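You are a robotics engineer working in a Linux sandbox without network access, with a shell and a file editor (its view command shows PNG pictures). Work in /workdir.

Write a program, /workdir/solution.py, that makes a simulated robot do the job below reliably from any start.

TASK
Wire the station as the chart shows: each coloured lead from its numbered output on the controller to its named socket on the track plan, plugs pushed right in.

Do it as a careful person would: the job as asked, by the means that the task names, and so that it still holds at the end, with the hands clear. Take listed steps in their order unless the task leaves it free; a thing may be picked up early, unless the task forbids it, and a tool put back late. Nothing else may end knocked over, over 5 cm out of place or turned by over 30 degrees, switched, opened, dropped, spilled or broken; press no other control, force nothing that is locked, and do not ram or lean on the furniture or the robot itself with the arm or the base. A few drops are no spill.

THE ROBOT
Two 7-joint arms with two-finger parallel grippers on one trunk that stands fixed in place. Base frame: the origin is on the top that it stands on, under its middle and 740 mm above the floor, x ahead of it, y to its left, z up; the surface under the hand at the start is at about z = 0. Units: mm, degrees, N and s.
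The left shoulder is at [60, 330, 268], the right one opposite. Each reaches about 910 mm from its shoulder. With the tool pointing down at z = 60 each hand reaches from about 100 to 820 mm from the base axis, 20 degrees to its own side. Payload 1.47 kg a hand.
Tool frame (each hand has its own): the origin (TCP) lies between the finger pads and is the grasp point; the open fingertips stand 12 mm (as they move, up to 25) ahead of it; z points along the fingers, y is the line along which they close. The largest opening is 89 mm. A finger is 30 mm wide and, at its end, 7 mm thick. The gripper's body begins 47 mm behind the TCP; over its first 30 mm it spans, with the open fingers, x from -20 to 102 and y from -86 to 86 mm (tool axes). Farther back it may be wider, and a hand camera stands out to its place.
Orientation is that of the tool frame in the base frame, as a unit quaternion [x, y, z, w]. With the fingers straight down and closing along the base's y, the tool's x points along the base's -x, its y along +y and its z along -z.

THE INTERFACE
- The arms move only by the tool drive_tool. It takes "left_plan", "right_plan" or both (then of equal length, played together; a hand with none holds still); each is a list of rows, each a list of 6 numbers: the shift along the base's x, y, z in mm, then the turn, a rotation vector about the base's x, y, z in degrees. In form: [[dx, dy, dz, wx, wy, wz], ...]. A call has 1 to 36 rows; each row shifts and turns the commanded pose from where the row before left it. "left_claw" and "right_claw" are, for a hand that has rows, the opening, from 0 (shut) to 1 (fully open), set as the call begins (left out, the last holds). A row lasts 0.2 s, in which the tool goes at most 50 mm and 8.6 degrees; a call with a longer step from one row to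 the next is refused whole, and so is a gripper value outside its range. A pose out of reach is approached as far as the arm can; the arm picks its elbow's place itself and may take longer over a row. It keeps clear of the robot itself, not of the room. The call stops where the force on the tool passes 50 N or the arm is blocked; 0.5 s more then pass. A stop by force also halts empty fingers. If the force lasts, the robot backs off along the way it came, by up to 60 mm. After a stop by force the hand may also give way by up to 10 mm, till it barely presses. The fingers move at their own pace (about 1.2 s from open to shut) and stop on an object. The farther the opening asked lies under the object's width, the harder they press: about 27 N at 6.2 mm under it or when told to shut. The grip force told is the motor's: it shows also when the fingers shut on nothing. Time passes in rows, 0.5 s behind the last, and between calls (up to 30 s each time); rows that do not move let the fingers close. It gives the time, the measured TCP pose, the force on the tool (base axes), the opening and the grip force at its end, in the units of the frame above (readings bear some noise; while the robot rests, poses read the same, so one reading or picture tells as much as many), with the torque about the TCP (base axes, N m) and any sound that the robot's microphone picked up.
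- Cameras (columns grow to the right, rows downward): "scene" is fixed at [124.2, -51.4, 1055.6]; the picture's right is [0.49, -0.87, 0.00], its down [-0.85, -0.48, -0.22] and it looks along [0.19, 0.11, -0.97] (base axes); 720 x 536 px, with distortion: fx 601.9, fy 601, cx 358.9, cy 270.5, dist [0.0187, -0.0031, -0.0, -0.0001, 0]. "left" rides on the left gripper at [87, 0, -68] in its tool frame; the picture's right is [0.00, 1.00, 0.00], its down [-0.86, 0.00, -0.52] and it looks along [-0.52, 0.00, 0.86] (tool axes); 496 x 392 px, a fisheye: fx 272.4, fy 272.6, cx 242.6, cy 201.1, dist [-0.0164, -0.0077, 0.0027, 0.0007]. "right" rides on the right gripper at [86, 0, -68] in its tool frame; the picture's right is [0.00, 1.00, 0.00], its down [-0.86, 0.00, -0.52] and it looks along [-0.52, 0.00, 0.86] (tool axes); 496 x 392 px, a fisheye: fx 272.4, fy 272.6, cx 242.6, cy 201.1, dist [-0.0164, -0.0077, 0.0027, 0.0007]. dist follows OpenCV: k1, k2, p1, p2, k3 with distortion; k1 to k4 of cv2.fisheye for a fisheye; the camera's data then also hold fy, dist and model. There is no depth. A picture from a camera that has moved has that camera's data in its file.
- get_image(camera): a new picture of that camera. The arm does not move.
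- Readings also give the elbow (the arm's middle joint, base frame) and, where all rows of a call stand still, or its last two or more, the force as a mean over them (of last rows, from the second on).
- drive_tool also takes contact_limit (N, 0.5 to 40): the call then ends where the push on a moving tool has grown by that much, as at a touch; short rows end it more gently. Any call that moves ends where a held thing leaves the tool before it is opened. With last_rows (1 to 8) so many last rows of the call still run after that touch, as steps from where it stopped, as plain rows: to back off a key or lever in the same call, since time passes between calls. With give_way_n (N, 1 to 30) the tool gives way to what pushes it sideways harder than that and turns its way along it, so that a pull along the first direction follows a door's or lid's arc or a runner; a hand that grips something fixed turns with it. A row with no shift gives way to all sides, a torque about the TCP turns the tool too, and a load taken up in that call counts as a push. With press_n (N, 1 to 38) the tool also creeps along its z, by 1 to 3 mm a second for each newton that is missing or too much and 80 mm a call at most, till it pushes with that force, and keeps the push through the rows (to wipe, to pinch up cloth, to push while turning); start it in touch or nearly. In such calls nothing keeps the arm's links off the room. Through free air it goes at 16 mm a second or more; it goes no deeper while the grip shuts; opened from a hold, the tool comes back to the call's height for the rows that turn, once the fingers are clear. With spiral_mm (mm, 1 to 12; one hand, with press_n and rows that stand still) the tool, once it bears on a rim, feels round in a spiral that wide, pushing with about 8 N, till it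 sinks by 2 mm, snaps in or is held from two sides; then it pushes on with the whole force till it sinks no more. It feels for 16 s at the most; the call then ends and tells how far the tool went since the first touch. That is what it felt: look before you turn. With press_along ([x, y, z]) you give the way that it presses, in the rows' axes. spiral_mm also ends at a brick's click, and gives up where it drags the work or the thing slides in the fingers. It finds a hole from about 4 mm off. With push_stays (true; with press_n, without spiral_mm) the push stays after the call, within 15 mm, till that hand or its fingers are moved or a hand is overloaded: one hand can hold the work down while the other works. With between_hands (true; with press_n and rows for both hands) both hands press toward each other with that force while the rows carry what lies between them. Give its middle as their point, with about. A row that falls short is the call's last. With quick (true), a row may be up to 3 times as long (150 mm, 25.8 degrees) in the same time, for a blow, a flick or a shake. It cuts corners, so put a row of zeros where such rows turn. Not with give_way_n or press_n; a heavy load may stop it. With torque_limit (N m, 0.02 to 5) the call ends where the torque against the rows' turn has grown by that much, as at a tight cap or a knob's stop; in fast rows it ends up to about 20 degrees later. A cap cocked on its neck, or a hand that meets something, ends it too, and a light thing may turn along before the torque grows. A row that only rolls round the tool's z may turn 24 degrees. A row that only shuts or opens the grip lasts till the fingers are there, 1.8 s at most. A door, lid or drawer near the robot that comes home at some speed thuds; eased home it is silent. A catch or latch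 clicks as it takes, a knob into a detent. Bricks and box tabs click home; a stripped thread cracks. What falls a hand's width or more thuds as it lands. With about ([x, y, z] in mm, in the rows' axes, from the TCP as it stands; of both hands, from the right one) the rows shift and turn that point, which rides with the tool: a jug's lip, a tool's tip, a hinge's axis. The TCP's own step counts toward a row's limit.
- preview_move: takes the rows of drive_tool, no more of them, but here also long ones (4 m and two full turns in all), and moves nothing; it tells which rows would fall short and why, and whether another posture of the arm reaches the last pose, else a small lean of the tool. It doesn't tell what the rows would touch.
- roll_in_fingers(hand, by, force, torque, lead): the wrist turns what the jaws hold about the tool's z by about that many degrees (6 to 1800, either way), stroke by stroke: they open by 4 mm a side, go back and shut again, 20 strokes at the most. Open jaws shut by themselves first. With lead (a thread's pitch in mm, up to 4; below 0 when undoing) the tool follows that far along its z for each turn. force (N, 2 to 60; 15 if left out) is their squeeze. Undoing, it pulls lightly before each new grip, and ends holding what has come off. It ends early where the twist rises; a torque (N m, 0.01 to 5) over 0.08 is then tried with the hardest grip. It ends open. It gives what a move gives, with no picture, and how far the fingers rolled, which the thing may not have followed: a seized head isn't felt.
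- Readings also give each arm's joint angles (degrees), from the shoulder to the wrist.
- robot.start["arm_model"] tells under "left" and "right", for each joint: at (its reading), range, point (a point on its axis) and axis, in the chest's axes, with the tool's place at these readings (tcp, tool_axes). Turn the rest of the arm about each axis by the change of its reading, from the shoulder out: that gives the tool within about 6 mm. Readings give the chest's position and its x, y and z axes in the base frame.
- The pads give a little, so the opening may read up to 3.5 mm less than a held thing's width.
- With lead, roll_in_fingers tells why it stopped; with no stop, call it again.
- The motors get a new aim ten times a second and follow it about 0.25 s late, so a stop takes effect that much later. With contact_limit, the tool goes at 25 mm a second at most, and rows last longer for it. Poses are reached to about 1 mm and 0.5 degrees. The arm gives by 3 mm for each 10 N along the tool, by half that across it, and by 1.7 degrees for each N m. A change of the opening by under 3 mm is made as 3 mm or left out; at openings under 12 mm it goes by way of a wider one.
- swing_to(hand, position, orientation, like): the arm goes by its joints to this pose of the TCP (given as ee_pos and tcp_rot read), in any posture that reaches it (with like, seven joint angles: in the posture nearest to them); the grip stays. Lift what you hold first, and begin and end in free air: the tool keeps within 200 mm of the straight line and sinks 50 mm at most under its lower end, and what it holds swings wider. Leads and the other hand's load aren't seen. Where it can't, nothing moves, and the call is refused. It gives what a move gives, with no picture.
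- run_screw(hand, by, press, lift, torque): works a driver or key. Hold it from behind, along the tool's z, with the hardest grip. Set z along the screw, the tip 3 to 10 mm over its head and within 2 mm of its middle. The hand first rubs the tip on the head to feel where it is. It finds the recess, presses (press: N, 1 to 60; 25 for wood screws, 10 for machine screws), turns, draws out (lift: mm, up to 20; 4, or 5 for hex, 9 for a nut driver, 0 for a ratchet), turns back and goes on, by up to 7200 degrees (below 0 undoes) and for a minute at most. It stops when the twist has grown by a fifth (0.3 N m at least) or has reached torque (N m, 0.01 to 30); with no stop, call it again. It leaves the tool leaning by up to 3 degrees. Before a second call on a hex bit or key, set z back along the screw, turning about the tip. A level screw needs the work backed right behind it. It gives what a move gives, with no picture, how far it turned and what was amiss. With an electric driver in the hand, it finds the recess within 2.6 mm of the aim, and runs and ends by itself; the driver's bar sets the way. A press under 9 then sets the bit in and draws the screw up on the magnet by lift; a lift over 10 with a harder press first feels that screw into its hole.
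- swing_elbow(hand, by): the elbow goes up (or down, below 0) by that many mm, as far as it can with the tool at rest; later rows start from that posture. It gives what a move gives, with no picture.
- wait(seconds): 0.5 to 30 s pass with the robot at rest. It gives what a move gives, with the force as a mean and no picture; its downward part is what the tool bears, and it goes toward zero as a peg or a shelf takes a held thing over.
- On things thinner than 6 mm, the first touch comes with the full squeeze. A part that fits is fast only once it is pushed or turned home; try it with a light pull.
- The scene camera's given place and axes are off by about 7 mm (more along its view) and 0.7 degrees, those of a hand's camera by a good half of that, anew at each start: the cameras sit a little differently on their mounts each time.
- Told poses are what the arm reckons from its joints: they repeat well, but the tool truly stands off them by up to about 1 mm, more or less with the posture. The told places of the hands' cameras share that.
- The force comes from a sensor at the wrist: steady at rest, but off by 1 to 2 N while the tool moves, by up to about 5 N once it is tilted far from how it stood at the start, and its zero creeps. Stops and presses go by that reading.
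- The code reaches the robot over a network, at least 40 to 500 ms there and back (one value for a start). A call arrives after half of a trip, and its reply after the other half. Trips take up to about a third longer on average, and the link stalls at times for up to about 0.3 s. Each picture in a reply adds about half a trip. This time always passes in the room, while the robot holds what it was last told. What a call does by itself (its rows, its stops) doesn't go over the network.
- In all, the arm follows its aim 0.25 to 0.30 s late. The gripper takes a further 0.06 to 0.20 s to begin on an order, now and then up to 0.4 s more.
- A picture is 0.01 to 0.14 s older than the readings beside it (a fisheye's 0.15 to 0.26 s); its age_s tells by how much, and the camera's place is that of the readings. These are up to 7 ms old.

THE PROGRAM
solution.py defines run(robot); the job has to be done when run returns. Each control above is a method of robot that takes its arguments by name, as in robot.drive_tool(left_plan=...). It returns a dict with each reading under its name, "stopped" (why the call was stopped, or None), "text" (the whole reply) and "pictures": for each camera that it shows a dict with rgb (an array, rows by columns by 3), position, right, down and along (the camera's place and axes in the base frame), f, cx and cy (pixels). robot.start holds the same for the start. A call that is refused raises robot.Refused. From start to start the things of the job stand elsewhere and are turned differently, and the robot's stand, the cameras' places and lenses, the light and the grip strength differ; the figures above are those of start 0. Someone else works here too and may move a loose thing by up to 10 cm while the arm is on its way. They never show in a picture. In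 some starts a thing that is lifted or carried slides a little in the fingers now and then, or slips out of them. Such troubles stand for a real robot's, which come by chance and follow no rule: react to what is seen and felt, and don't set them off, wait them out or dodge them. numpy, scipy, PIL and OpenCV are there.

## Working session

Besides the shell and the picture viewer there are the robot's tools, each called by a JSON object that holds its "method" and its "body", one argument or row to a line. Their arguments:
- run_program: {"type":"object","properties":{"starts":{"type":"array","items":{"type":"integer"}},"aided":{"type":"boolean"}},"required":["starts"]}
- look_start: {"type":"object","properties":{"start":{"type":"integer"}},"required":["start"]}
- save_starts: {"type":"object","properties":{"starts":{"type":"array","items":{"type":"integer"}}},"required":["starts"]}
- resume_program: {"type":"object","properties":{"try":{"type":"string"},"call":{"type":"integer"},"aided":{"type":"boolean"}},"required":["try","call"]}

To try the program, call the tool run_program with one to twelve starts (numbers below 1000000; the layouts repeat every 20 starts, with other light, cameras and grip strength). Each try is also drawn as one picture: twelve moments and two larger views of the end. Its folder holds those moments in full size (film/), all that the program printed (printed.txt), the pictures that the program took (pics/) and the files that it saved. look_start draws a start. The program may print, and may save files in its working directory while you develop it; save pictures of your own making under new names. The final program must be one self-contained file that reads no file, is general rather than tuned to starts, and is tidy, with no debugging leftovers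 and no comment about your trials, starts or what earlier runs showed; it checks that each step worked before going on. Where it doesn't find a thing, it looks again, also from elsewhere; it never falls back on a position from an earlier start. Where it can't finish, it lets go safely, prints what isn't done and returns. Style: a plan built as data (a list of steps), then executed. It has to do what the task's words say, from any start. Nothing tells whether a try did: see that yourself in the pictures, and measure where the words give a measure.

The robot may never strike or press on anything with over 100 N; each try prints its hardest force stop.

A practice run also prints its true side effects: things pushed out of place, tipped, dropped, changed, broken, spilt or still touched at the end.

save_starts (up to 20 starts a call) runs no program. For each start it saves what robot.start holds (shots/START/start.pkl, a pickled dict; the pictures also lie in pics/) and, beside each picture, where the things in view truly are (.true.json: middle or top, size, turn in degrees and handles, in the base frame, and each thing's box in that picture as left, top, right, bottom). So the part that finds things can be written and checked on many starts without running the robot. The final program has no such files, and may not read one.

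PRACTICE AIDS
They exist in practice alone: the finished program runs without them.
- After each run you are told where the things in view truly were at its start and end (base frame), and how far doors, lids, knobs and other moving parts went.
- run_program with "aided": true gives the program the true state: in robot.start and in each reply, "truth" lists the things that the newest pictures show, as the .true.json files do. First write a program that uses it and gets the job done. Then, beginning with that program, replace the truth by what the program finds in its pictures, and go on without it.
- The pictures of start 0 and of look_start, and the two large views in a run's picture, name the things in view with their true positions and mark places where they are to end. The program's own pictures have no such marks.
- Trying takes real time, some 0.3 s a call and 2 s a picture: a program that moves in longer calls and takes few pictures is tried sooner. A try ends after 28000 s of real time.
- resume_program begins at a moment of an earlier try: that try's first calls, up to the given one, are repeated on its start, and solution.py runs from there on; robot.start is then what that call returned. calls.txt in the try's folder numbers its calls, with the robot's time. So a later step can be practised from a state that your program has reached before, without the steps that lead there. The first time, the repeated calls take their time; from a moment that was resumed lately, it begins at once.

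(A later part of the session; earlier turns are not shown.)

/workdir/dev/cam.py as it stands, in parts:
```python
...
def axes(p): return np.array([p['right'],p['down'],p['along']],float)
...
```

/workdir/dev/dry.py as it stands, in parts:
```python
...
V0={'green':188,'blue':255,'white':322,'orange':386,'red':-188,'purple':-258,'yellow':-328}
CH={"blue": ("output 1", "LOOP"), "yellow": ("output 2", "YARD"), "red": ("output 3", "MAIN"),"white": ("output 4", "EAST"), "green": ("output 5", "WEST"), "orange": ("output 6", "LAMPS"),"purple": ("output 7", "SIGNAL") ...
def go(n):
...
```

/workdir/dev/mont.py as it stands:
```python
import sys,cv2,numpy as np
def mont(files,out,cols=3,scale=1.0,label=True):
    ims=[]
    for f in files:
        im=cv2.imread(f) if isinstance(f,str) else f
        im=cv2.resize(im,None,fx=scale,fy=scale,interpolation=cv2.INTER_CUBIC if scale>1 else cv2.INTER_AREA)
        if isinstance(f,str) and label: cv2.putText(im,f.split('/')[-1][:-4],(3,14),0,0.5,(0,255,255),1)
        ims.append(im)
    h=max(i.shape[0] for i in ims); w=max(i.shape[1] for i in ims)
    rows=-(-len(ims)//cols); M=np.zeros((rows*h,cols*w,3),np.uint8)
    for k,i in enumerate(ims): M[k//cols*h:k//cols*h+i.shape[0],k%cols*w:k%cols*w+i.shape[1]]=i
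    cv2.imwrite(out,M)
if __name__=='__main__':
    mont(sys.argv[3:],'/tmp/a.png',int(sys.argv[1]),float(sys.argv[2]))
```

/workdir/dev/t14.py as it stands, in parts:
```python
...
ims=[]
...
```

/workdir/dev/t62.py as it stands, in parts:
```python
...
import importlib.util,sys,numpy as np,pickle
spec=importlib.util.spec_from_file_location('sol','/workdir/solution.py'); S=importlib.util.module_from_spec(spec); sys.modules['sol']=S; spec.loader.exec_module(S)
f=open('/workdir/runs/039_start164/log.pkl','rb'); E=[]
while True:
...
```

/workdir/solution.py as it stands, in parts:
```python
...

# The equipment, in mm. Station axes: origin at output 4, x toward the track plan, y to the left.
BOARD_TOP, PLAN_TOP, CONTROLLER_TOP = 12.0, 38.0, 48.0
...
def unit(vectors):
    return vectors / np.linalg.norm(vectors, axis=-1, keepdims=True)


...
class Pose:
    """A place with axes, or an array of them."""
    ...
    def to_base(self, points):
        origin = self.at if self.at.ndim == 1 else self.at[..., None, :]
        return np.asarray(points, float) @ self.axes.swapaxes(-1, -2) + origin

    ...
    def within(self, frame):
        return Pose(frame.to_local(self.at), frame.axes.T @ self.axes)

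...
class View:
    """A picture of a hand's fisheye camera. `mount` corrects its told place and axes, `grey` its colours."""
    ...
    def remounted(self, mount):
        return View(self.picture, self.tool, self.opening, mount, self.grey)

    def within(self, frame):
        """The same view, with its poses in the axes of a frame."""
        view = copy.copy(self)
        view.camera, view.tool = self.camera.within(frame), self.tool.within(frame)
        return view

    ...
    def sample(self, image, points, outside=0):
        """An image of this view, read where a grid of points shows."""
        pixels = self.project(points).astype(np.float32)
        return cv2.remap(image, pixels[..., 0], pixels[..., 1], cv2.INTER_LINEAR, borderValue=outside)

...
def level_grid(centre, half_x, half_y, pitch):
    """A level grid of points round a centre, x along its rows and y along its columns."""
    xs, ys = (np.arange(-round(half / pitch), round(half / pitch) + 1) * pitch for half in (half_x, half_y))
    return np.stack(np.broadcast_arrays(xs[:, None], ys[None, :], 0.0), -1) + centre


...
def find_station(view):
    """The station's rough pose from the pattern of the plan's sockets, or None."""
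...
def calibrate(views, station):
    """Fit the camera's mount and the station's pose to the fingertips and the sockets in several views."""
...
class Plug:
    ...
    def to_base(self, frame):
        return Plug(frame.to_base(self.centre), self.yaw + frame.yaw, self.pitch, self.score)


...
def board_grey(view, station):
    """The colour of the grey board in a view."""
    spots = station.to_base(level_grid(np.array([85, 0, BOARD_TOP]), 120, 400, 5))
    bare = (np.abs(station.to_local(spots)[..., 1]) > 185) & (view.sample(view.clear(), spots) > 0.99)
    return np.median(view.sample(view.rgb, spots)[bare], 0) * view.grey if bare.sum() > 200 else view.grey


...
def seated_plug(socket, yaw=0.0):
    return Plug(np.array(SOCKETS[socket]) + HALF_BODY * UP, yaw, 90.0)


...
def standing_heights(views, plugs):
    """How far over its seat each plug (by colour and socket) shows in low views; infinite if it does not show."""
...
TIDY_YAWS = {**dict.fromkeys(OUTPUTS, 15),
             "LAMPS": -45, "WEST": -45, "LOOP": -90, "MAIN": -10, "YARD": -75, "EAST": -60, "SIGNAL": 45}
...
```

{"method": "run_program", "body": {
  "starts": [180,181,182,190,191,193,194,195,197,198,199,203]
}}

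```text
start 180: the program ran to its end; ended at 1274 s after 619 calls; force stops 0; side effects: none; picture: runs/040_start180/film.png
truly, at the start (base frame, mm): red lead middle [347.0, -247.0, 14.0]; red plug middle [237.0, -226.0, 18.0], turned 88.0 degrees; red plug middle [236.0, -259.0, 18.0], turned 88.0 degrees; blue lead middle [366.0, 230.0, 14.0]; blue plug middle [257.0, 250.0, 18.0], turned 88.0 degrees; blue plug middle [255.0, 217.0, 18.0], turned 88.0 degrees; yellow lead middle [341.0, -388.0, 14.0]; yellow plug middle [232.0, -366.0, 18.0], turned 88.0 degrees; yellow plug middle [231.0, -399.0, 18.0], turned 88.0 degrees; green lead middle [363.0, 162.0, 14.0]; green plug middle [254.0, 183.0, 18.0], turned 88.0 degrees; green plug middle [253.0, 150.0, 18.0], turned 88.0 degrees; white lead middle [369.0, 296.0, 14.0]; white plug middle [259.0, 317.0, 18.0], turned 88.0 degrees; white plug middle [258.0, 284.0, 18.0], turned 88.0 degrees; purple lead middle [344.0, -318.0, 14.0]
truly, at the end (base frame, mm): red lead middle [316.0, -74.0, 67.0]; red plug middle [364.0, -43.0, 51.0], turned 76.0 degrees; red plug middle [253.0, 3.0, 61.0], turned 118.0 degrees; blue lead middle [364.0, 27.0, 68.0]; blue plug middle [404.0, -40.0, 51.0], turned -17.0 degrees; blue plug middle [256.0, 87.0, 61.0], turned 102.0 degrees; yellow lead middle [330.0, -84.0, 83.0]; yellow plug middle [428.0, -130.0, 51.0], turned 12.0 degrees; yellow plug middle [254.0, 45.0, 62.0], turned 118.0 degrees; green lead middle [325.0, 6.0, 71.0]; green plug middle [249.0, -80.0, 61.0], turned -1.0 degrees; green plug middle [367.0, 42.0, 51.0], turned 43.0 degrees; white lead middle [350.0, -59.0, 86.0]; white plug middle [361.0, -128.0, 51.0], turned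 27.0 degrees; white plug middle [251.0, -38.0, 61.0], turned 102.0 degrees; purple lead middle [330.0, -119.0, 73.0]
The station is wired.

start 181: the program ran to its end; ended at 1166 s after 582 calls; force stops 0; side effects: none; picture: runs/040_start181/film.png
truly, at the start (base frame, mm): red lead middle [362.0, -193.0, 14.0]; red plug middle [252.0, -174.0, 18.0], turned 89.0 degrees; red plug middle [252.0, -207.0, 18.0], turned 89.0 degrees; blue lead middle [373.0, 284.0, 14.0]; blue plug middle [264.0, 303.0, 18.0], turned 89.0 degrees; blue plug middle [263.0, 270.0, 18.0], turned 89.0 degrees; yellow lead middle [359.0, -334.0, 14.0]; yellow plug middle [249.0, -314.0, 18.0], turned 89.0 degrees; yellow plug middle [248.0, -347.0, 18.0], turned 89.0 degrees; green lead middle [372.0, 216.0, 14.0]; green plug middle [262.0, 236.0, 18.0], turned 89.0 degrees; green plug middle [261.0, 203.0, 18.0], turned 89.0 degrees; white lead middle [375.0, 350.0, 14.0]; white plug middle [265.0, 369.0, 18.0], turned 89.0 degrees; white plug middle [264.0, 336.0, 18.0], turned 89.0 degrees; purple lead middle [361.0, -264.0, 14.0]
truly, at the end (base frame, mm): red lead middle [311.0, -26.0, 83.0]; red plug middle [376.0, 11.0, 51.0], turned 62.0 degrees; red plug middle [264.0, 56.0, 61.0], turned 103.0 degrees; blue lead middle [374.0, 81.0, 68.0]; blue plug middle [416.0, 15.0, 51.0], turned -16.0 degrees; blue plug middle [266.0, 140.0, 61.0], turned 103.0 degrees; yellow lead middle [331.0, -23.0, 102.0]; yellow plug middle [442.0, -75.0, 51.0], turned 13.0 degrees; yellow plug middle [265.0, 98.0, 62.0], turned 105.0 degrees; green lead middle [331.0, 64.0, 68.0]; green plug middle [262.0, -28.0, 61.0], turned 14.0 degrees; green plug middle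 [378.0, 96.0, 51.0], turned 44.0 degrees; white lead middle [359.0, -4.0, 93.0]; white plug middle [374.0, -73.0, 52.0], turned 29.0 degrees; white plug middle [263.0, 14.0, 61.0], turned 103.0 degrees; purple lead middle [355.0, -70.0, 78.0]
The station is wired.

start 182: the program ran to its end; ended at 1165 s after 572 calls; force stops 0; side effects: none; picture: runs/040_start182/film.png
truly, at the start (base frame, mm): red lead middle [358.0, -242.0, 14.0]; red plug middle [248.0, -224.0, 18.0], turned 89.0 degrees; red plug middle [248.0, -257.0, 18.0], turned 89.0 degrees; blue lead middle [363.0, 235.0, 14.0]; blue plug middle [253.0, 253.0, 18.0], turned 89.0 degrees; blue plug middle [253.0, 220.0, 18.0], turned 89.0 degrees; yellow lead middle [357.0, -382.0, 14.0]; yellow plug middle [246.0, -364.0, 18.0], turned 89.0 degrees; yellow plug middle [246.0, -397.0, 18.0], turned 89.0 degrees; green lead middle [362.0, 168.0, 14.0]; green plug middle [253.0, 186.0, 18.0], turned 89.0 degrees; green plug middle [252.0, 153.0, 18.0], turned 89.0 degrees; white lead middle [364.0, 302.0, 14.0]; white plug middle [254.0, 320.0, 18.0], turned 89.0 degrees; white plug middle [254.0, 287.0, 18.0], turned 89.0 degrees; purple lead middle [357.0, -312.0, 14.0]
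truly, at the end (base frame, mm): red lead middle [307.0, -76.0, 88.0]; red plug middle [369.0, -37.0, 52.0], turned 63.0 degrees; red plug middle [257.0, 6.0, 62.0], turned 105.0 degrees; blue lead middle [366.0, 32.0, 68.0]; blue plug middle [409.0, -33.0, 51.0], turned -15.0 degrees; blue plug middle [257.0, 90.0, 61.0], turned 104.0 degrees; yellow lead middle [324.0, -72.0, 102.0]; yellow plug middle [436.0, -123.0, 51.0], turned 14.0 degrees; yellow plug middle [257.0, 48.0, 61.0], turned 105.0 degrees; green lead middle [326.0, 12.0, 67.0]; green plug middle [255.0, -78.0, 61.0], turned 0.0 degrees; green plug middle [370.0, 48.0, 51.0], turned 45.0 degrees; white lead middle [353.0, -53.0, 92.0]; white plug middle [368.0, -122.0, 51.0], turned 30.0 degrees; white plug middle [256.0, -36.0, 61.0], turned 104.0 degrees; purple lead middle [347.0, -120.0, 77.0]
The station is wired.

start 190: the program ran to its end; ended at 1242 s after 570 calls; force stops 0; side effects: none; picture: runs/040_start190/film.png
truly, at the start (base frame, mm): red lead middle [349.0, -238.0, 14.0]; red plug middle [239.0, -221.0, 18.0], turned 90.0 degrees; red plug middle [239.0, -254.0, 18.0], turned 90.0 degrees; blue lead middle [351.0, 239.0, 14.0]; blue plug middle [241.0, 256.0, 18.0], turned 90.0 degrees; blue plug middle [241.0, 223.0, 18.0], turned 90.0 degrees; yellow lead middle [348.0, -378.0, 14.0]; yellow plug middle [238.0, -361.0, 18.0], turned 90.0 degrees; yellow plug middle [238.0, -394.0, 18.0], turned 90.0 degrees; green lead middle [351.0, 172.0, 14.0]; green plug middle [241.0, 189.0, 18.0], turned 90.0 degrees; green plug middle [241.0, 156.0, 18.0], turned 90.0 degrees; white lead middle [351.0, 306.0, 14.0]; white plug middle [241.0, 323.0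, 18.0], turned 90.0 degrees; white plug middle [241.0, 290.0, 18.0], turned 90.0 degrees; purple lead middle [349.0, -308.0, 14.0]
truly, at the end (base frame, mm): red lead middle [307.0, -65.0, 68.0]; red plug middle [359.0, -33.0, 51.0], turned 79.0 degrees; red plug middle [246.0, 9.0, 61.0], turned 119.0 degrees; blue lead middle [356.0, 37.0, 69.0]; blue plug middle [399.0, -28.0, 51.0], turned -16.0 degrees; blue plug middle [246.0, 93.0, 61.0], turned 89.0 degrees; yellow lead middle [317.0, -66.0, 97.0]; yellow plug middle [426.0, -118.0, 51.0], turned 14.0 degrees; yellow plug middle [246.0, 51.0, 61.0], turned 119.0 degrees; green lead middle [317.0, 15.0, 70.0]; green plug middle [245.0, -74.0, 61.0], turned 0.0 degrees; green plug middle [359.0, 52.0, 51.0], turned 45.0 degrees; white lead middle [341.0, -46.0, 85.0]; white plug middle [358.0, -118.0, 51.0], turned 30.0 degrees; white plug middle [246.0, -33.0, 61.0], turned 104.0 degrees; purple lead middle [329.0, -106.0, 85.0]
The station is wired.

start 191: the program ran to its end; ended at 1244 s after 628 calls; force stops 0; side effects: none; picture: runs/040_start191/film.png
truly, at the start (base frame, mm): red lead middle [351.0, -249.0, 14.0]; red plug middle [242.0, -228.0, 18.0], turned 88.0 degrees; red plug middle [240.0, -261.0, 18.0], turned 88.0 degrees; blue lead middle [371.0, 228.0, 14.0]; blue plug middle [262.0, 249.0, 18.0], turned 88.0 degrees; blue plug middle [261.0, 216.0, 18.0], turned 88.0 degrees; yellow lead middle [345.0, -389.0, 14.0]; yellow plug middle [236.0, -368.0, 18.0], turned 88.0 degrees; yellow plug middle [234.0, -401.0, 18.0], turned 88.0 degrees; green lead middle [368.0, 160.0, 14.0]; green plug middle [259.0, 182.0, 18.0], turned 88.0 degrees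; green plug middle [258.0, 149.0, 18.0], turned 88.0 degrees; white lead middle [374.0, 294.0, 14.0]; white plug middle [265.0, 316.0, 18.0], turned 88.0 degrees; white plug middle [263.0, 283.0, 18.0], turned 88.0 degrees; purple lead middle [348.0, -319.0, 14.0]
truly, at the end (base frame, mm): red lead middle [305.0, -79.0, 83.0]; red plug middle [368.0, -45.0, 52.0], turned 61.0 degrees; red plug middle [257.0, 2.0, 61.0], turned 102.0 degrees; blue lead middle [369.0, 25.0, 68.0]; blue plug middle [408.0, -42.0, 51.0], turned -17.0 degrees; blue plug middle [261.0, 86.0, 61.0], turned 102.0 degrees; yellow lead middle [323.0, -78.0, 102.0]; yellow plug middle [432.0, -132.0, 51.0], turned 12.0 degrees; yellow plug middle [259.0, 44.0, 61.0], turned 102.0 degrees; green lead middle [326.0, 7.0, 66.0]; green plug middle [254.0, -82.0, 61.0], turned -2.0 degrees; green plug middle [372.0, 40.0, 51.0], turned 43.0 degrees; white lead middle [352.0, -60.0, 89.0]; white plug middle [365.0, -130.0, 51.0], turned 27.0 degrees; white plug middle [256.0, -40.0, 61.0], turned 102.0 degrees; purple lead middle [345.0, -126.0, 78.0]
The station is wired.

start 193: the program ran to its end; ended at 1171 s after 582 calls; force stops 0; side effects: none; picture: runs/040_start193/film.png
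truly, at the start (base frame, mm): red lead middle [322.0, -197.0, 14.0]; red plug middle [212.0, -182.0, 18.0], turned 91.0 degrees; red plug middle [212.0, -215.0, 18.0], turned 91.0 degrees; blue lead middle [316.0, 280.0, 14.0]; blue plug middle [206.0, 295.0, 18.0], turned 91.0 degrees; blue plug middle [206.0, 262.0, 18.0], turned 91.0 degrees; yellow lead middle [324.0, -338.0, 14.0]; yellow plug middle [214.0, -322.0, 18.0], turned 91.0 degrees; yellow plug middle [214.0, -355.0, 18.0], turned 91.0 degrees; green lead middle [317.0, 212.0, 14.0]; green plug middle [207.0, 228.0, 18.0], turned 91.0 degrees; green plug middle [207.0, 195.0, 18.0], turned 91.0 degrees; white lead middle [315.0, 346.0, 14.0]; white plug middle [205.0, 362.0, 18.0], turned 91.0 degrees; white plug middle [205.0, 329.0, 18.0], turned 91.0 degrees; purple lead middle [323.0, -268.0, 14.0]
truly, at the end (base frame, mm): red lead middle [276.0, -20.0, 63.0]; red plug middle [328.0, 8.0, 51.0], turned 80.0 degrees; red plug middle [215.0, 48.0, 61.0], turned 136.0 degrees; blue lead middle [325.0, 85.0, 72.0]; blue plug middle [368.0, 13.0, 51.0], turned 31.0 degrees; blue plug middle [214.0, 132.0, 61.0], turned 105.0 degrees; yellow lead middle [284.0, -30.0, 102.0]; yellow plug middle [397.0, -77.0, 51.0], turned 15.0 degrees; yellow plug middle [214.0, 90.0, 61.0], turned 91.0 degrees; green lead middle [286.0, 57.0, 71.0]; green plug middle [216.0, -36.0, 61.0], turned 16.0 degrees; green plug middle [327.0, 92.0, 51.0], turned 46.0 degrees; white lead middle [316.0, -7.0, 88.0]; white plug middle [329.0, -77.0, 51.0], turned 31.0 degrees; white plug middle [215.0, 6.0, 61.0], turned 120.0 degrees; purple lead middle [299.0, -65.0, 89.0]
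The station is wired.

start 194: the program ran to its end; ended at 1388 s after 696 calls; force stops 0; side effects: none; picture: runs/040_start194/film.png
truly, at the start (base frame, mm): red lead middle [288.0, -250.0, 14.0]; red plug middle [178.0, -233.0, 18.0], turned 90.0 degrees; red plug middle [178.0, -266.0, 18.0], turned 90.0 degrees; blue lead middle [288.0, 227.0, 14.0]; blue plug middle [178.0, 244.0, 18.0], turned 90.0 degrees; blue plug middle [178.0, 211.0, 18.0], turned 90.0 degrees; yellow lead middle [289.0, -390.0, 14.0]; yellow plug middle [178.0, -373.0, 18.0], turned 90.0 degrees; yellow plug middle [178.0, -406.0, 18.0], turned 90.0 degrees; green lead middle [288.0, 160.0, 14.0]; green plug middle [178.0, 177.0, 18.0], turned 90.0 degrees; green plug middle [178.0, 144.0, 18.0], turned 90.0 degrees; white lead middle [288.0, 294.0, 14.0]; white plug middle [178.0, 311.0, 18.0], turned 90.0 degrees; white plug middle [178.0, 278.0, 18.0], turned 90.0 degrees; purple lead middle [289.0, -320.0, 14.0]
truly, at the end (base frame, mm): red lead middle [244.0, -72.0, 63.0]; red plug middle [297.0, -45.0, 51.0], turned 78.0 degrees; red plug middle [184.0, -3.0, 61.0], turned 135.0 degrees; blue lead middle [295.0, 21.0, 70.0]; blue plug middle [337.0, -40.0, 51.0], turned -16.0 degrees; blue plug middle [184.0, 81.0, 61.0], turned 75.0 degrees; yellow lead middle [252.0, -83.0, 101.0]; yellow plug middle [365.0, -130.0, 52.0], turned 14.0 degrees; yellow plug middle [184.0, 39.0, 61.0], turned 76.0 degrees; green lead middle [251.0, 4.0, 67.0]; green plug middle [184.0, -87.0, 61.0], turned 1.0 degrees; green plug middle [297.0, 40.0, 52.0], turned 44.0 degrees; white lead middle [282.0, -60.0, 86.0]; white plug middle [297.0, -130.0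, 51.0], turned 30.0 degrees; white plug middle [184.0, -45.0, 61.0], turned 105.0 degrees; purple lead middle [291.0, -194.0, 78.0]
Could not plug the green lead into output 5: the fingers met something over the plug
Could not plug the green lead into output 5: the fingers met something over the plug
The station is wired.

start 195: the program ran to its end; ended at 1119 s after 569 calls; force stops 0; side effects: none; picture: runs/040_start195/film.png
truly, at the start (base frame, mm): red lead middle [363.0, -245.0, 14.0]; red plug middle [253.0, -225.0, 18.0], turned 88.0 degrees; red plug middle [252.0, -258.0, 18.0], turned 88.0 degrees; blue lead middle [378.0, 232.0, 14.0]; blue plug middle [268.0, 252.0, 18.0], turned 88.0 degrees; blue plug middle [267.0, 219.0, 18.0], turned 88.0 degrees; yellow lead middle [359.0, -385.0, 14.0]; yellow plug middle [249.0, -365.0, 18.0], turned 88.0 degrees; yellow plug middle [248.0, -398.0, 18.0], turned 88.0 degrees; green lead middle [376.0, 165.0, 14.0]; green plug middle [266.0, 185.0, 18.0], turned 88.0 degrees; green plug middle [265.0, 152.0, 18.0], turned 88.0 degrees; white lead middle [380.0, 299.0, 14.0]; white plug middle [271.0, 319.0, 18.0], turned 88.0 degrees; white plug middle [270.0, 286.0, 18.0], turned 88.0 degrees; purple lead middle [361.0, -315.0, 14.0]
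truly, at the end (base frame, mm): red lead middle [321.0, -71.0, 75.0]; red plug middle [378.0, -40.0, 52.0], turned 77.0 degrees; red plug middle [267.0, 5.0, 61.0], turned 117.0 degrees; blue lead middle [372.0, 30.0, 69.0]; blue plug middle [418.0, -37.0, 52.0], turned -17.0 degrees; blue plug middle [269.0, 89.0, 61.0], turned 103.0 degrees; yellow lead middle [332.0, -76.0, 107.0]; yellow plug middle [443.0, -127.0, 51.0], turned 13.0 degrees; yellow plug middle [268.0, 47.0, 61.0], turned 73.0 degrees; green lead middle [338.0, 9.0, 69.0]; green plug middle [264.0, -79.0, 61.0], turned -1.0 degrees; green plug middle [381.0, 44.0, 51.0], turned 43.0 degrees; white lead middle [362.0, -55.0, 86.0]; white plug middle [375.0, -125.0, 51.0], turned 28.0 degrees; white plug middle [265.0, -37.0, 61.0], turned 102.0 degrees; purple lead middle [359.0, -124.0, 79.0]
The station is wired.

start 197: the program ran to its end; ended at 1222 s after 581 calls; force stops 0; side effects: none; picture: runs/040_start197/film.png
truly, at the start (base frame, mm): red lead middle [392.0, -87.0, 14.0]; red plug middle [281.0, -76.0, 18.0], turned 93.0 degrees; red plug middle [283.0, -109.0, 18.0], turned 93.0 degrees; blue lead middle [368.0, 390.0, 14.0]; blue plug middle [258.0, 400.0, 18.0], turned 93.0 degrees; blue plug middle [259.0, 367.0, 18.0], turned 93.0 degrees; yellow lead middle [399.0, -227.0, 14.0]; yellow plug middle [288.0, -216.0, 18.0], turned 93.0 degrees; yellow plug middle [290.0, -249.0, 18.0], turned 93.0 degrees; green lead middle [372.0, 322.0, 14.0]; green plug middle [261.0, 333.0, 18.0], turned 93.0 degrees; green plug middle [263.0, 300.0, 18.0], turned 93.0 degrees; white lead middle [365.0, 456.0, 14.0]; white plug middle [255.0, 467.0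, 18.0], turned 93.0 degrees; white plug middle [256.0, 434.0, 18.0], turned 93.0 degrees; purple lead middle [396.0, -157.0, 14.0]
truly, at the end (base frame, mm): red lead middle [340.0, 82.0, 66.0]; red plug middle [391.0, 118.0, 51.0], turned 67.0 degrees; red plug middle [276.0, 154.0, 61.0], turned 123.0 degrees; blue lead middle [385.0, 190.0, 69.0]; blue plug middle [430.0, 125.0, 51.0], turned 18.0 degrees; blue plug middle [272.0, 238.0, 61.0], turned 152.0 degrees; yellow lead middle [352.0, 81.0, 96.0]; yellow plug middle [463.0, 36.0, 52.0], turned 17.0 degrees; yellow plug middle [274.0, 196.0, 61.0], turned 108.0 degrees; green lead middle [307.0, 180.0, 81.0]; green plug middle [280.0, 71.0, 62.0], turned 108.0 degrees; green plug middle [386.0, 203.0, 51.0], turned 124.0 degrees; white lead middle [367.0, 110.0, 79.0]; white plug middle [395.0, 33.0, 51.0], turned 93.0 degrees; white plug middle [278.0, 112.0, 61.0], turned 108.0 degrees; purple lead middle [365.0, 45.0, 89.0]
The station is wired.

start 198: the program ran to its end; ended at 1190 s after 570 calls; force stops 0; side effects: none; picture: runs/040_start198/film.png
truly, at the start (base frame, mm): red lead middle [340.0, -244.0, 14.0]; red plug middle [231.0, -217.0, 18.0], turned 85.0 degrees; red plug middle [228.0, -250.0, 18.0], turned 85.0 degrees; blue lead middle [383.0, 232.0, 14.0]; blue plug middle [275.0, 258.0, 18.0], turned 85.0 degrees; blue plug middle [272.0, 225.0, 18.0], turned 85.0 degrees; yellow lead middle [327.0, -384.0, 14.0]; yellow plug middle [219.0, -357.0, 18.0], turned 85.0 degrees; yellow plug middle [216.0, -389.0, 18.0], turned 85.0 degrees; green lead middle [377.0, 165.0, 14.0]; green plug middle [269.0, 191.0, 18.0], turned 85.0 degrees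; green plug middle [266.0, 158.0, 18.0], turned 85.0 degrees; white lead middle [389.0, 298.0, 14.0]; white plug middle [281.0, 325.0, 18.0], turned 85.0 degrees; white plug middle [278.0, 292.0, 18.0], turned 85.0 degrees; purple lead middle [333.0, -314.0, 14.0]
truly, at the end (base frame, mm): red lead middle [300.0, -73.0, 83.0]; red plug middle [367.0, -40.0, 51.0], turned 59.0 degrees; red plug middle [259.0, 12.0, 61.0], turned 100.0 degrees; blue lead middle [371.0, 29.0, 68.0]; blue plug middle [407.0, -39.0, 51.0], turned -20.0 degrees; blue plug middle [266.0, 95.0, 62.0], turned 98.0 degrees; yellow lead middle [321.0, -71.0, 103.0]; yellow plug middle [427.0, -131.0, 52.0], turned 9.0 degrees; yellow plug middle [262.0, 53.0, 61.0], turned 100.0 degrees; green lead middle [326.0, 14.0, 67.0]; green plug middle [251.0, -72.0, 61.0], turned 11.0 degrees; green plug middle [375.0, 44.0, 51.0], turned 40.0 degrees; white lead middle [351.0, -54.0, 90.0]; white plug middle [359.0, -125.0, 51.0], turned 24.0 degrees; white plug middle [255.0, -30.0, 61.0], turned 99.0 degrees; purple lead middle [340.0, -120.0, 78.0]
The station is wired.

start 199: the program ran to its end; ended at 1189 s after 573 calls; force stops 0; side effects: none; picture: runs/040_start199/film.png
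truly, at the start (base frame, mm): red lead middle [316.0, -201.0, 14.0]; red plug middle [207.0, -182.0, 18.0], turned 88.0 degrees; red plug middle [206.0, -215.0, 18.0], turned 88.0 degrees; blue lead middle [329.0, 276.0, 14.0]; blue plug middle [220.0, 295.0, 18.0], turned 88.0 degrees; blue plug middle [219.0, 262.0, 18.0], turned 88.0 degrees; yellow lead middle [313.0, -342.0, 14.0]; yellow plug middle [203.0, -322.0, 18.0], turned 88.0 degrees; yellow plug middle [202.0, -355.0, 18.0], turned 88.0 degrees; green lead middle [328.0, 208.0, 14.0]; green plug middle [218.0, 228.0, 18.0], turned 88.0 degrees; green plug middle [217.0, 195.0, 18.0], turned 88.0 degrees; white lead middle [331.0, 342.0, 14.0]; white plug middle [222.0, 362.0, 18.0], turned 88.0 degrees; white plug middle [221.0, 329.0, 18.0], turned 88.0 degrees; purple lead middle [315.0, -272.0, 14.0]
truly, at the end (base frame, mm): red lead middle [277.0, -23.0, 63.0]; red plug middle [331.0, 3.0, 51.0], turned 77.0 degrees; red plug middle [219.0, 48.0, 61.0], turned 133.0 degrees; blue lead middle [330.0, 73.0, 68.0]; blue plug middle [371.0, 7.0, 51.0], turned -16.0 degrees; blue plug middle [221.0, 132.0, 61.0], turned 103.0 degrees; yellow lead middle [285.0, -32.0, 101.0]; yellow plug middle [396.0, -84.0, 51.0], turned 13.0 degrees; yellow plug middle [220.0, 90.0, 61.0], turned 88.0 degrees; green lead middle [289.0, 54.0, 70.0]; green plug middle [217.0, -35.0, 61.0], turned 14.0 degrees; green plug middle [333.0, 88.0, 51.0], turned 44.0 degrees; white lead middle [317.0, -10.0, 87.0]; white plug middle [328.0, -82.0, 51.0], turned 30.0 degrees; white plug middle [218.0, 6.0, 61.0], turned 118.0 degrees; purple lead middle [299.0, -68.0, 89.0]
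The station is wired.

start 203: the program ran to its end; ended at 1169 s after 570 calls; force stops 0; side effects: none; picture: runs/040_start203/film.png
truly, at the start (base frame, mm): red lead middle [309.0, -141.0, 14.0]; red plug middle [199.0, -122.0, 18.0], turned 89.0 degrees; red plug middle [198.0, -155.0, 18.0], turned 89.0 degrees; blue lead middle [317.0, 336.0, 14.0]; blue plug middle [207.0, 355.0, 18.0], turned 89.0 degrees; blue plug middle [207.0, 322.0, 18.0], turned 89.0 degrees; yellow lead middle [307.0, -281.0, 14.0]; yellow plug middle [197.0, -262.0, 18.0], turned 89.0 degrees; yellow plug middle [196.0, -295.0, 18.0], turned 89.0 degrees; green lead middle [316.0, 269.0, 14.0]; green plug middle [206.0, 288.0, 18.0], turned 89.0 degrees; green plug middle [206.0, 255.0, 18.0], turned 89.0 degrees; white lead middle [318.0, 403.0, 14.0]; white plug middle [209.0, 422.0, 18.0], turned 89.0 degrees; white plug middle [208.0, 389.0, 18.0], turned 89.0 degrees; purple lead middle [308.0, -211.0, 14.0]
truly, at the end (base frame, mm): red lead middle [269.0, 39.0, 61.0]; red plug middle [321.0, 64.0, 51.0], turned 93.0 degrees; red plug middle [209.0, 108.0, 61.0], turned 148.0 degrees; blue lead middle [320.0, 136.0, 67.0]; blue plug middle [361.0, 68.0, 51.0], turned 14.0 degrees; blue plug middle [210.0, 192.0, 61.0], turned 149.0 degrees; yellow lead middle [276.0, 30.0, 99.0]; yellow plug middle [388.0, -22.0, 51.0], turned 13.0 degrees; yellow plug middle [210.0, 150.0, 61.0], turned 103.0 degrees; green lead middle [272.0, 123.0, 74.0]; green plug middle [208.0, 24.0, 61.0], turned 134.0 degrees; green plug middle [323.0, 149.0, 51.0], turned 30.0 degrees; white lead middle [303.0, 50.0, 86.0]; white plug middle [320.0, -21.0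, 51.0], turned 29.0 degrees; white plug middle [208.0, 66.0, 61.0], turned 89.0 degrees; purple lead middle [290.0, -7.0, 87.0]
The station is wired.
```

```bash
cd /workdir; ls runs/040_start180/pics | tail -18; cat runs/040_start180/pics/$(ls runs/040_start180/pics | tail -2 | head -1); echo; for d in runs/040*; do echo -n "$(basename $d) $(ls $d/pics/*.png | wc -l); "; done; tail -12 runs/040_start180/calls.txt
```

```text
616_right.json
616_right.png
641_left.json
641_left.png
644_left.json
644_left.png
648_left.json
648_left.png
652_left.json
652_left.png
661_right.json
661_right.png
664_right.json
664_right.png
668_right.json
668_right.png
672_right.json
672_right.png
{"position": [141.9, -73.9, 191.3], "right": [0.042, 0.9992, 0.0009], "down": [0.4826, -0.021, 0.8756], "along": [0.8748, -0.0363, -0.4831], "f": 272.4, "cx": 242.6, "cy": 201.1, "fy": 272.6, "dist": [-0.0164, -0.0077, 0.0027, 0.0007], "model": "fisheye", "age_s": 0.221}
040_start180 98; 040_start181 90; 040_start182 90; 040_start190 90; 040_start191 98; 040_start193 90; 040_start194 108; 040_start195 90; 040_start197 90; 040_start198 90; 040_start199 90; 040_start203 90; 608 1260.5 s swing_to
609 1261.6 s wait
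610 1261.8 s get_image
611 1263.3 s swing_to
612 1264.8 s swing_to
613 1265.9 s wait
614 1266.1 s get_image
615 1268.0 s swing_to
616 1269.8 s swing_to
617 1270.9 s wait
618 1271.1 s get_image
619 1274.3 s swing_to
```

```bash
cd /workdir/dev; cat > t63.py <<'E'
import glob,cv2,sys,numpy as np
from mont import mont
pat,k=sys.argv[1],int(sys.argv[2]); y0,y1,x0,x1=map(int,sys.argv[3:7]); ims=[]
for d in sorted(glob.glob('/workdir/runs/'+pat)):
    f=sorted(glob.glob(d+'/pics/*.png'),key=lambda p:int(p.split('/')[-1].split('_')[0]))[k]
    im=cv2.imread(f).astype(np.float32); im=np.clip(im*110/np.median(im),0,255).astype(np.uint8)[y0:y1,x0:x1].copy()
    cv2.putText(im,d[-3:],(3,14),0,0.5,(0,255,255),1); ims.append(im)
mont(ims,sys.argv[7],4,float(sys.argv[8]))
E
python3 t63.py '040*' -2 0 250 60 440 /tmp/a.png 1.3; python3 t63.py '040*' -8 20 260 110 490 /tmp/b.png 1.3;  python3 t63.py '040*' -4 20 260 110 490 /tmp/c.png 1.3
```

```text
(no output)
```

View /tmp/a.png

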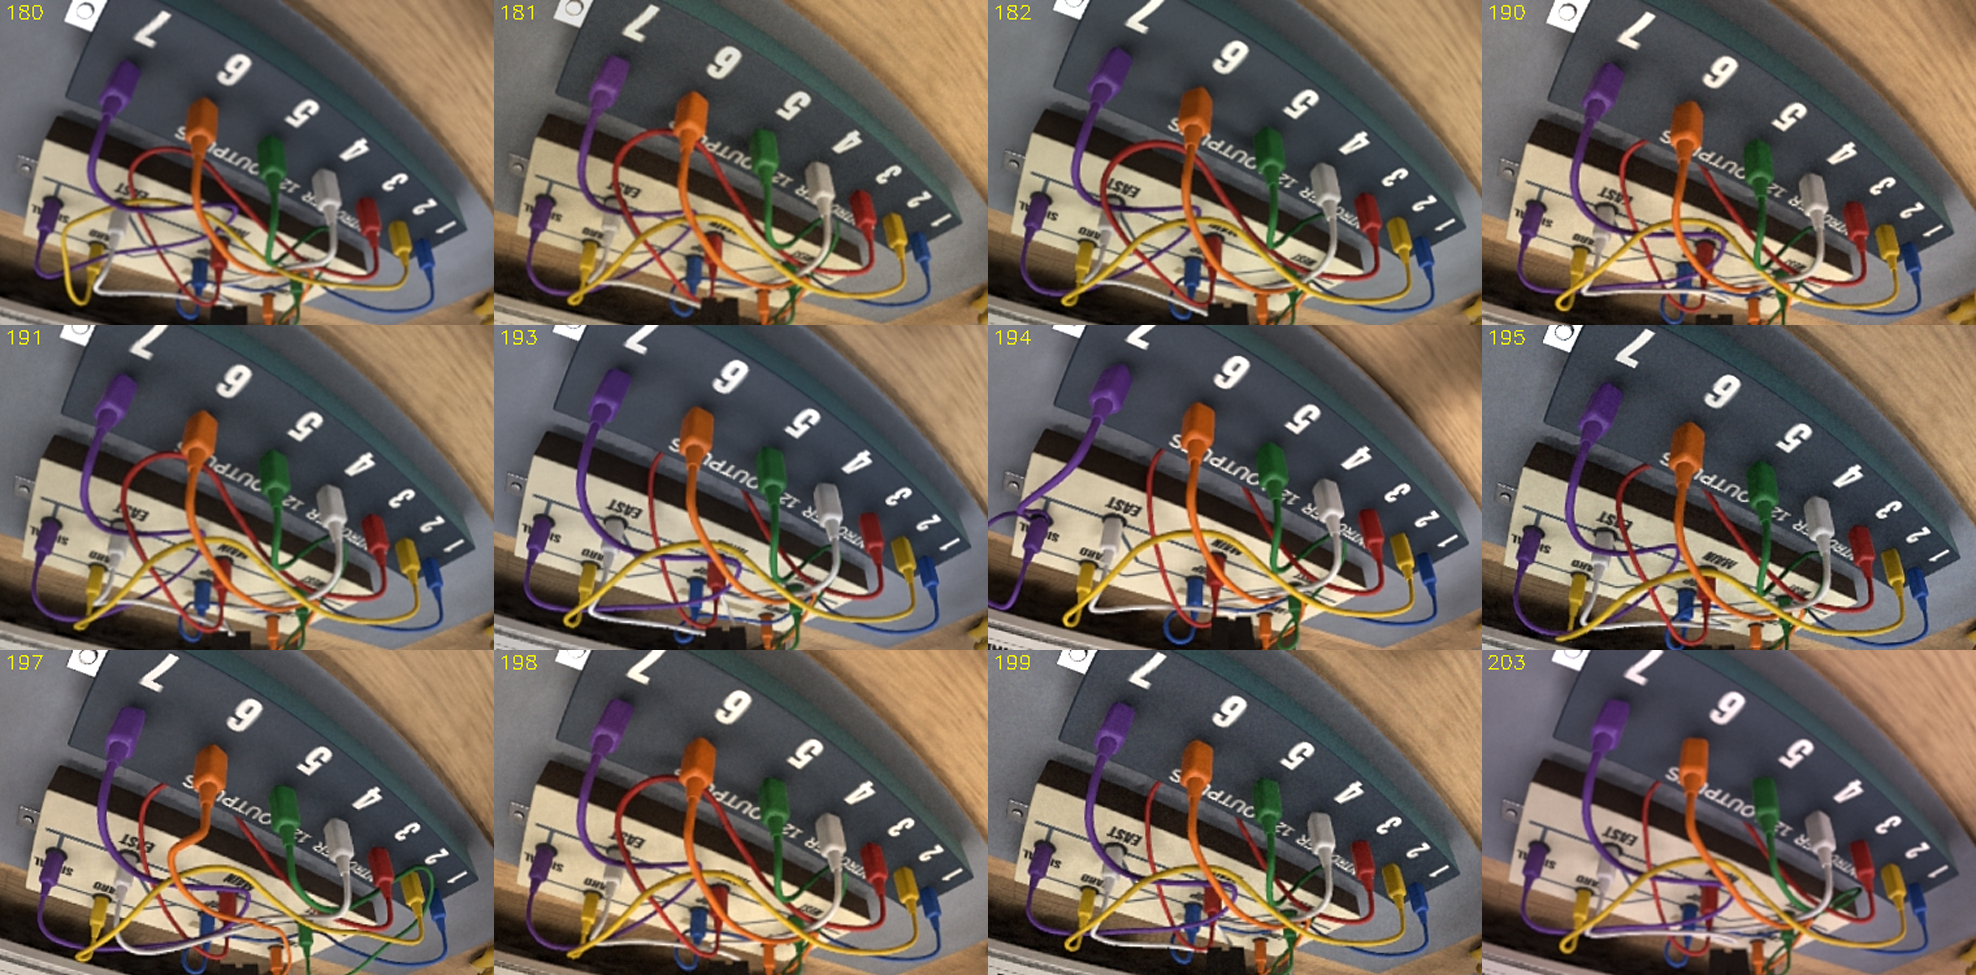

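View /tmp/c.png

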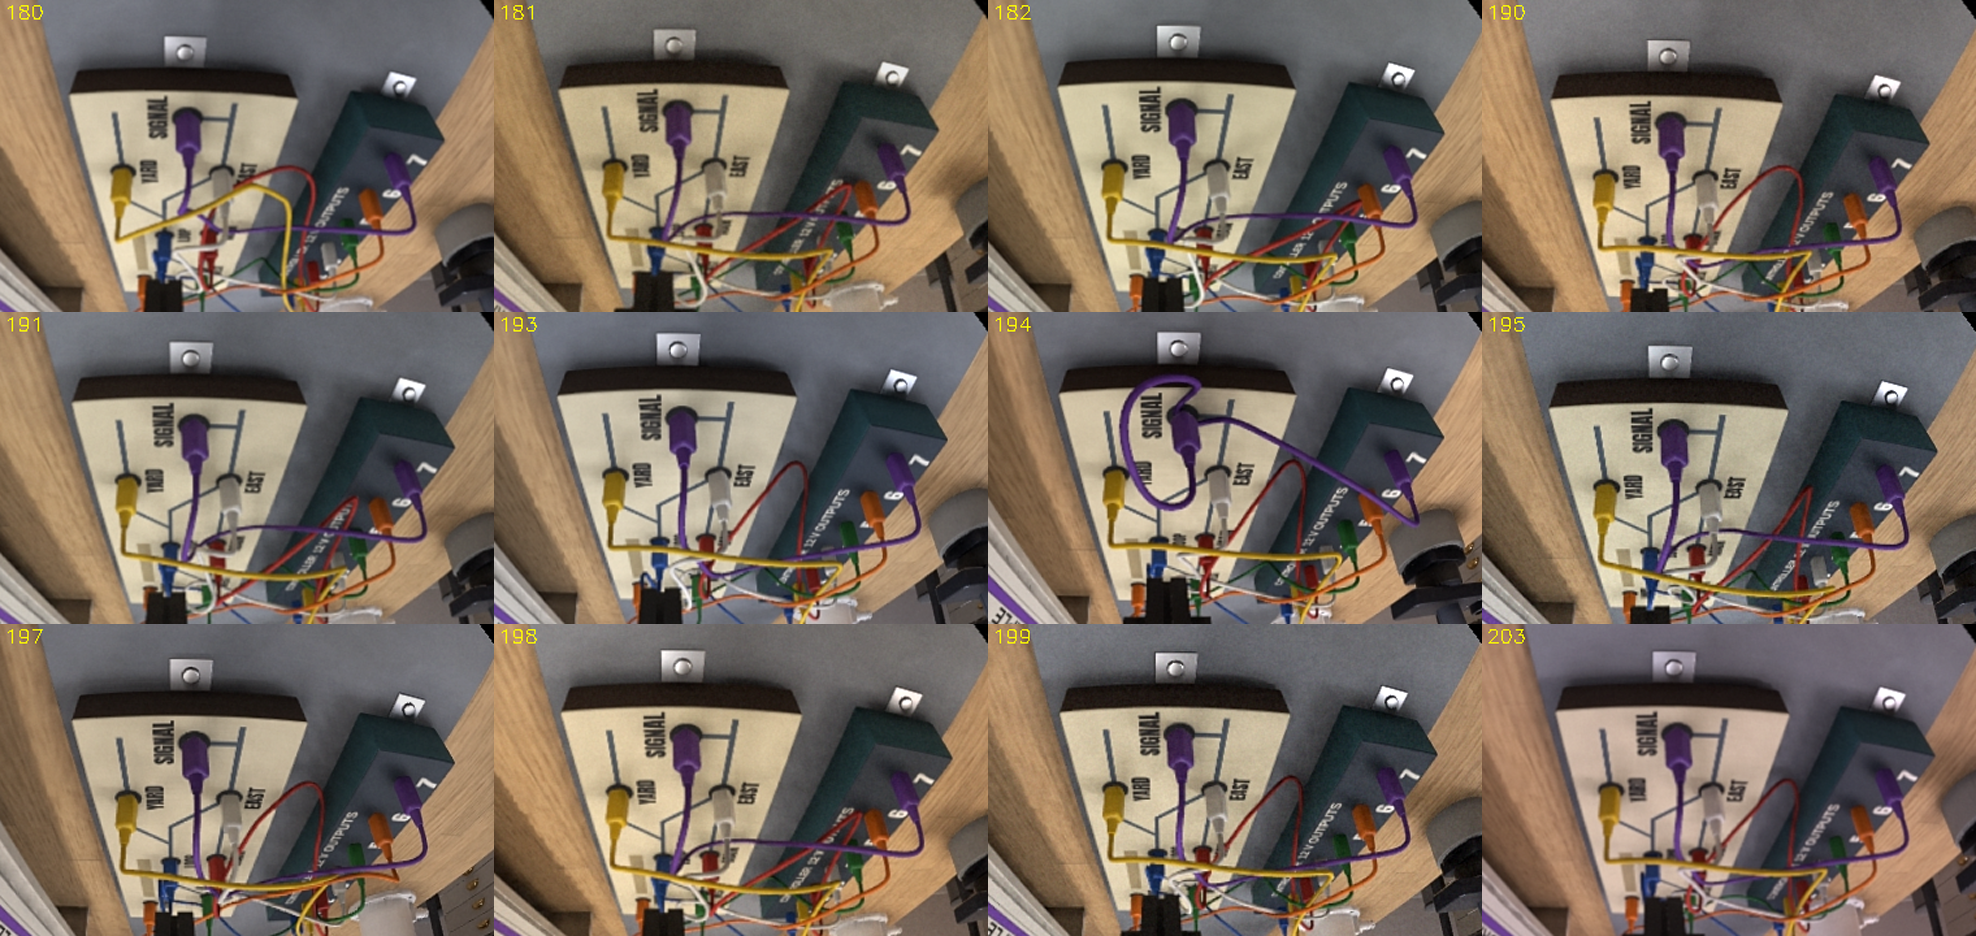

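```bash
cd /workdir/dev; cat > verify.py <<'E'
# heights of all plugs from the last inspection pictures of tidy runs
import importlib.util,sys,glob,json,cv2,numpy as np
spec=importlib.util.spec_from_file_location('sol','/workdir/solution.py'); S=importlib.util.module_from_spec(spec); sys.modules['sol']=S; spec.loader.exec_module(S)
W={'blue': ('output 1', 'LOOP'), 'yellow': ('output 2', 'YARD'), 'red': ('output 3', 'MAIN'), 'white': ('output 4', 'EAST'), 'green': ('output 5', 'WEST'), 'orange': ('output 6', 'LAMPS'), 'purple': ('output 7', 'SIGNAL')}
import pickle
E=[]; f=open('/workdir/runs/039_start164/log.pkl','rb')
for _ in range(8): E.append(pickle.load(f))
def told(p): return S.Pose(np.array(p['position'],float),np.array([p['right'],p['down'],p['along']],float).T)
REL={e['hand']:S.Pose(e['at'],e['axes']).within(told(e['picture'])) for e in E}
def load(d):
    out=[]
    for f in sorted(glob.glob(d+'/pics/*.png'),key=lambda p:int(p.split('/')[-1].split('_')[0])):
        if f.split('/')[-1].startswith('000'): continue
        p=json.load(open(f[:-3]+'json')); p['rgb']=cv2.imread(f)[:,:,::-1]; h=f.split('_')[-1][:-4]; c=told(p)
        out.append((h,p,S.Pose(c.to_base(REL[h].at),c.axes@REL[h].axes)))
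    return out
def final_views(d):
    L=load(d); cal={}
    for h in ('left','right'):
        V=[S.View(p,t,88.8,np.zeros(6),np.full(3,100.)) for hh,p,t in L if hh==h][:4]
        m,st=S.calibrate(V,S.find_station(V[0])); cal[h]=m,st,S.board_grey(V[0].remounted(m),st)
    return [S.View(p,t,0,cal[h][0],cal[h][2]).within(cal[h][1]) for h,p,t in L[-8:]]
if __name__=='__main__':
    for d in sorted(glob.glob('/workdir/runs/'+sys.argv[1])):
        try: H=S.standing_heights(final_views(d),{(c,s):S.seated_plug(s,S.TIDY_YAWS[s]) for c in W for s in W[c]})
        except Exception as e: print(d[-3:],repr(e)); continue
        print(d[-3:],' '.join('%s:%.1f'%(k[1].replace('output ','o'),h) for k,h in H.items()))
E
python3 verify.py '040*'; python3 - <<'E'
from verify import *
from mont import mont
ims=[]
for d in ('194','195'):
    V=final_views('/workdir/runs/040_start'+d); p=S.seated_plug('SIGNAL')
    for v in V[4:]:
        g=S.level_grid(np.zeros(3),25,20,0.15)@np.array([-S.UP,S.unit(np.cross(S.UP,v.camera.at-p.centre)),np.zeros(3)])+p.centre
        im=np.clip(v.sample(v.rgb,g)*110,0,255).astype(np.uint8)[:,:,::-1].copy(); cv2.putText(im,d,(3,14),0,0.5,(0,0,255),1); ims.append(im)
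mont(ims,'/tmp/a.png',4,1.0)
E
```

```text
180 o1:-0.5 LOOP:0.5 o2:1.0 YARD:-1.5 o3:0.5 MAIN:-2.0 o4:1.0 EAST:1.0 o5:0.0 WEST:0.0 o6:0.5 LAMPS:0.5 o7:-0.5 SIGNAL:0.0
181 o1:-1.0 LOOP:1.0 o2:1.0 YARD:-1.0 o3:0.0 MAIN:-1.0 o4:0.5 EAST:0.5 o5:0.0 WEST:1.5 o6:0.5 LAMPS:1.0 o7:-1.0 SIGNAL:1.0
182 o1:-1.0 LOOP:0.5 o2:0.5 YARD:-1.5 o3:0.5 MAIN:-1.0 o4:1.0 EAST:0.5 o5:0.0 WEST:1.0 o6:0.5 LAMPS:0.5 o7:-0.5 SIGNAL:0.0
190 o1:-0.5 LOOP:0.0 o2:0.5 YARD:-1.5 o3:0.5 MAIN:-1.0 o4:1.0 EAST:0.5 o5:0.0 WEST:0.5 o6:0.5 LAMPS:0.0 o7:-1.0 SIGNAL:0.5
191 o1:-1.0 LOOP:0.5 o2:0.5 YARD:-2.0 o3:0.0 MAIN:-2.0 o4:0.5 EAST:0.5 o5:0.0 WEST:-2.0 o6:1.0 LAMPS:0.5 o7:0.0 SIGNAL:-1.0
193 o1:-1.5 LOOP:0.0 o2:0.5 YARD:-0.5 o3:0.0 MAIN:-1.0 o4:0.5 EAST:1.0 o5:0.0 WEST:0.0 o6:0.5 LAMPS:0.5 o7:-0.5 SIGNAL:0.5
194 o1:-0.5 LOOP:0.0 o2:0.5 YARD:-1.0 o3:0.0 MAIN:-2.0 o4:0.5 EAST:1.0 o5:0.0 WEST:0.0 o6:0.5 LAMPS:1.0 o7:-0.5 SIGNAL:1.0
195 o1:-1.0 LOOP:0.5 o2:0.5 YARD:-1.0 o3:0.5 MAIN:-1.5 o4:0.5 EAST:0.5 o5:0.0 WEST:0.0 o6:0.5 LAMPS:0.5 o7:-1.0 SIGNAL:0.0
197 o1:-1.0 LOOP:0.0 o2:1.0 YARD:-0.5 o3:0.5 MAIN:-1.5 o4:1.5 EAST:0.5 o5:0.5 WEST:-2.0 o6:0.5 LAMPS:3.0 o7:-0.5 SIGNAL:0.5
198 o1:-0.5 LOOP:0.0 o2:0.5 YARD:-0.5 o3:0.0 MAIN:-1.0 o4:1.0 EAST:0.5 o5:0.0 WEST:0.5 o6:0.5 LAMPS:0.5 o7:-0.5 SIGNAL:0.0
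199 o1:-1.0 LOOP:0.0 o2:0.5 YARD:-1.5 o3:0.5 MAIN:-1.5 o4:0.5 EAST:0.5 o5:0.0 WEST:0.0 o6:0.5 LAMPS:1.0 o7:-0.5 SIGNAL:0.5
203 o1:-1.0 LOOP:0.5 o2:0.5 YARD:-1.0 o3:0.5 MAIN:-1.5 o4:0.5 EAST:0.5 o5:0.0 WEST:0.0 o6:0.5 LAMPS:0.5 o7:-0.5 SIGNAL:0.0
```

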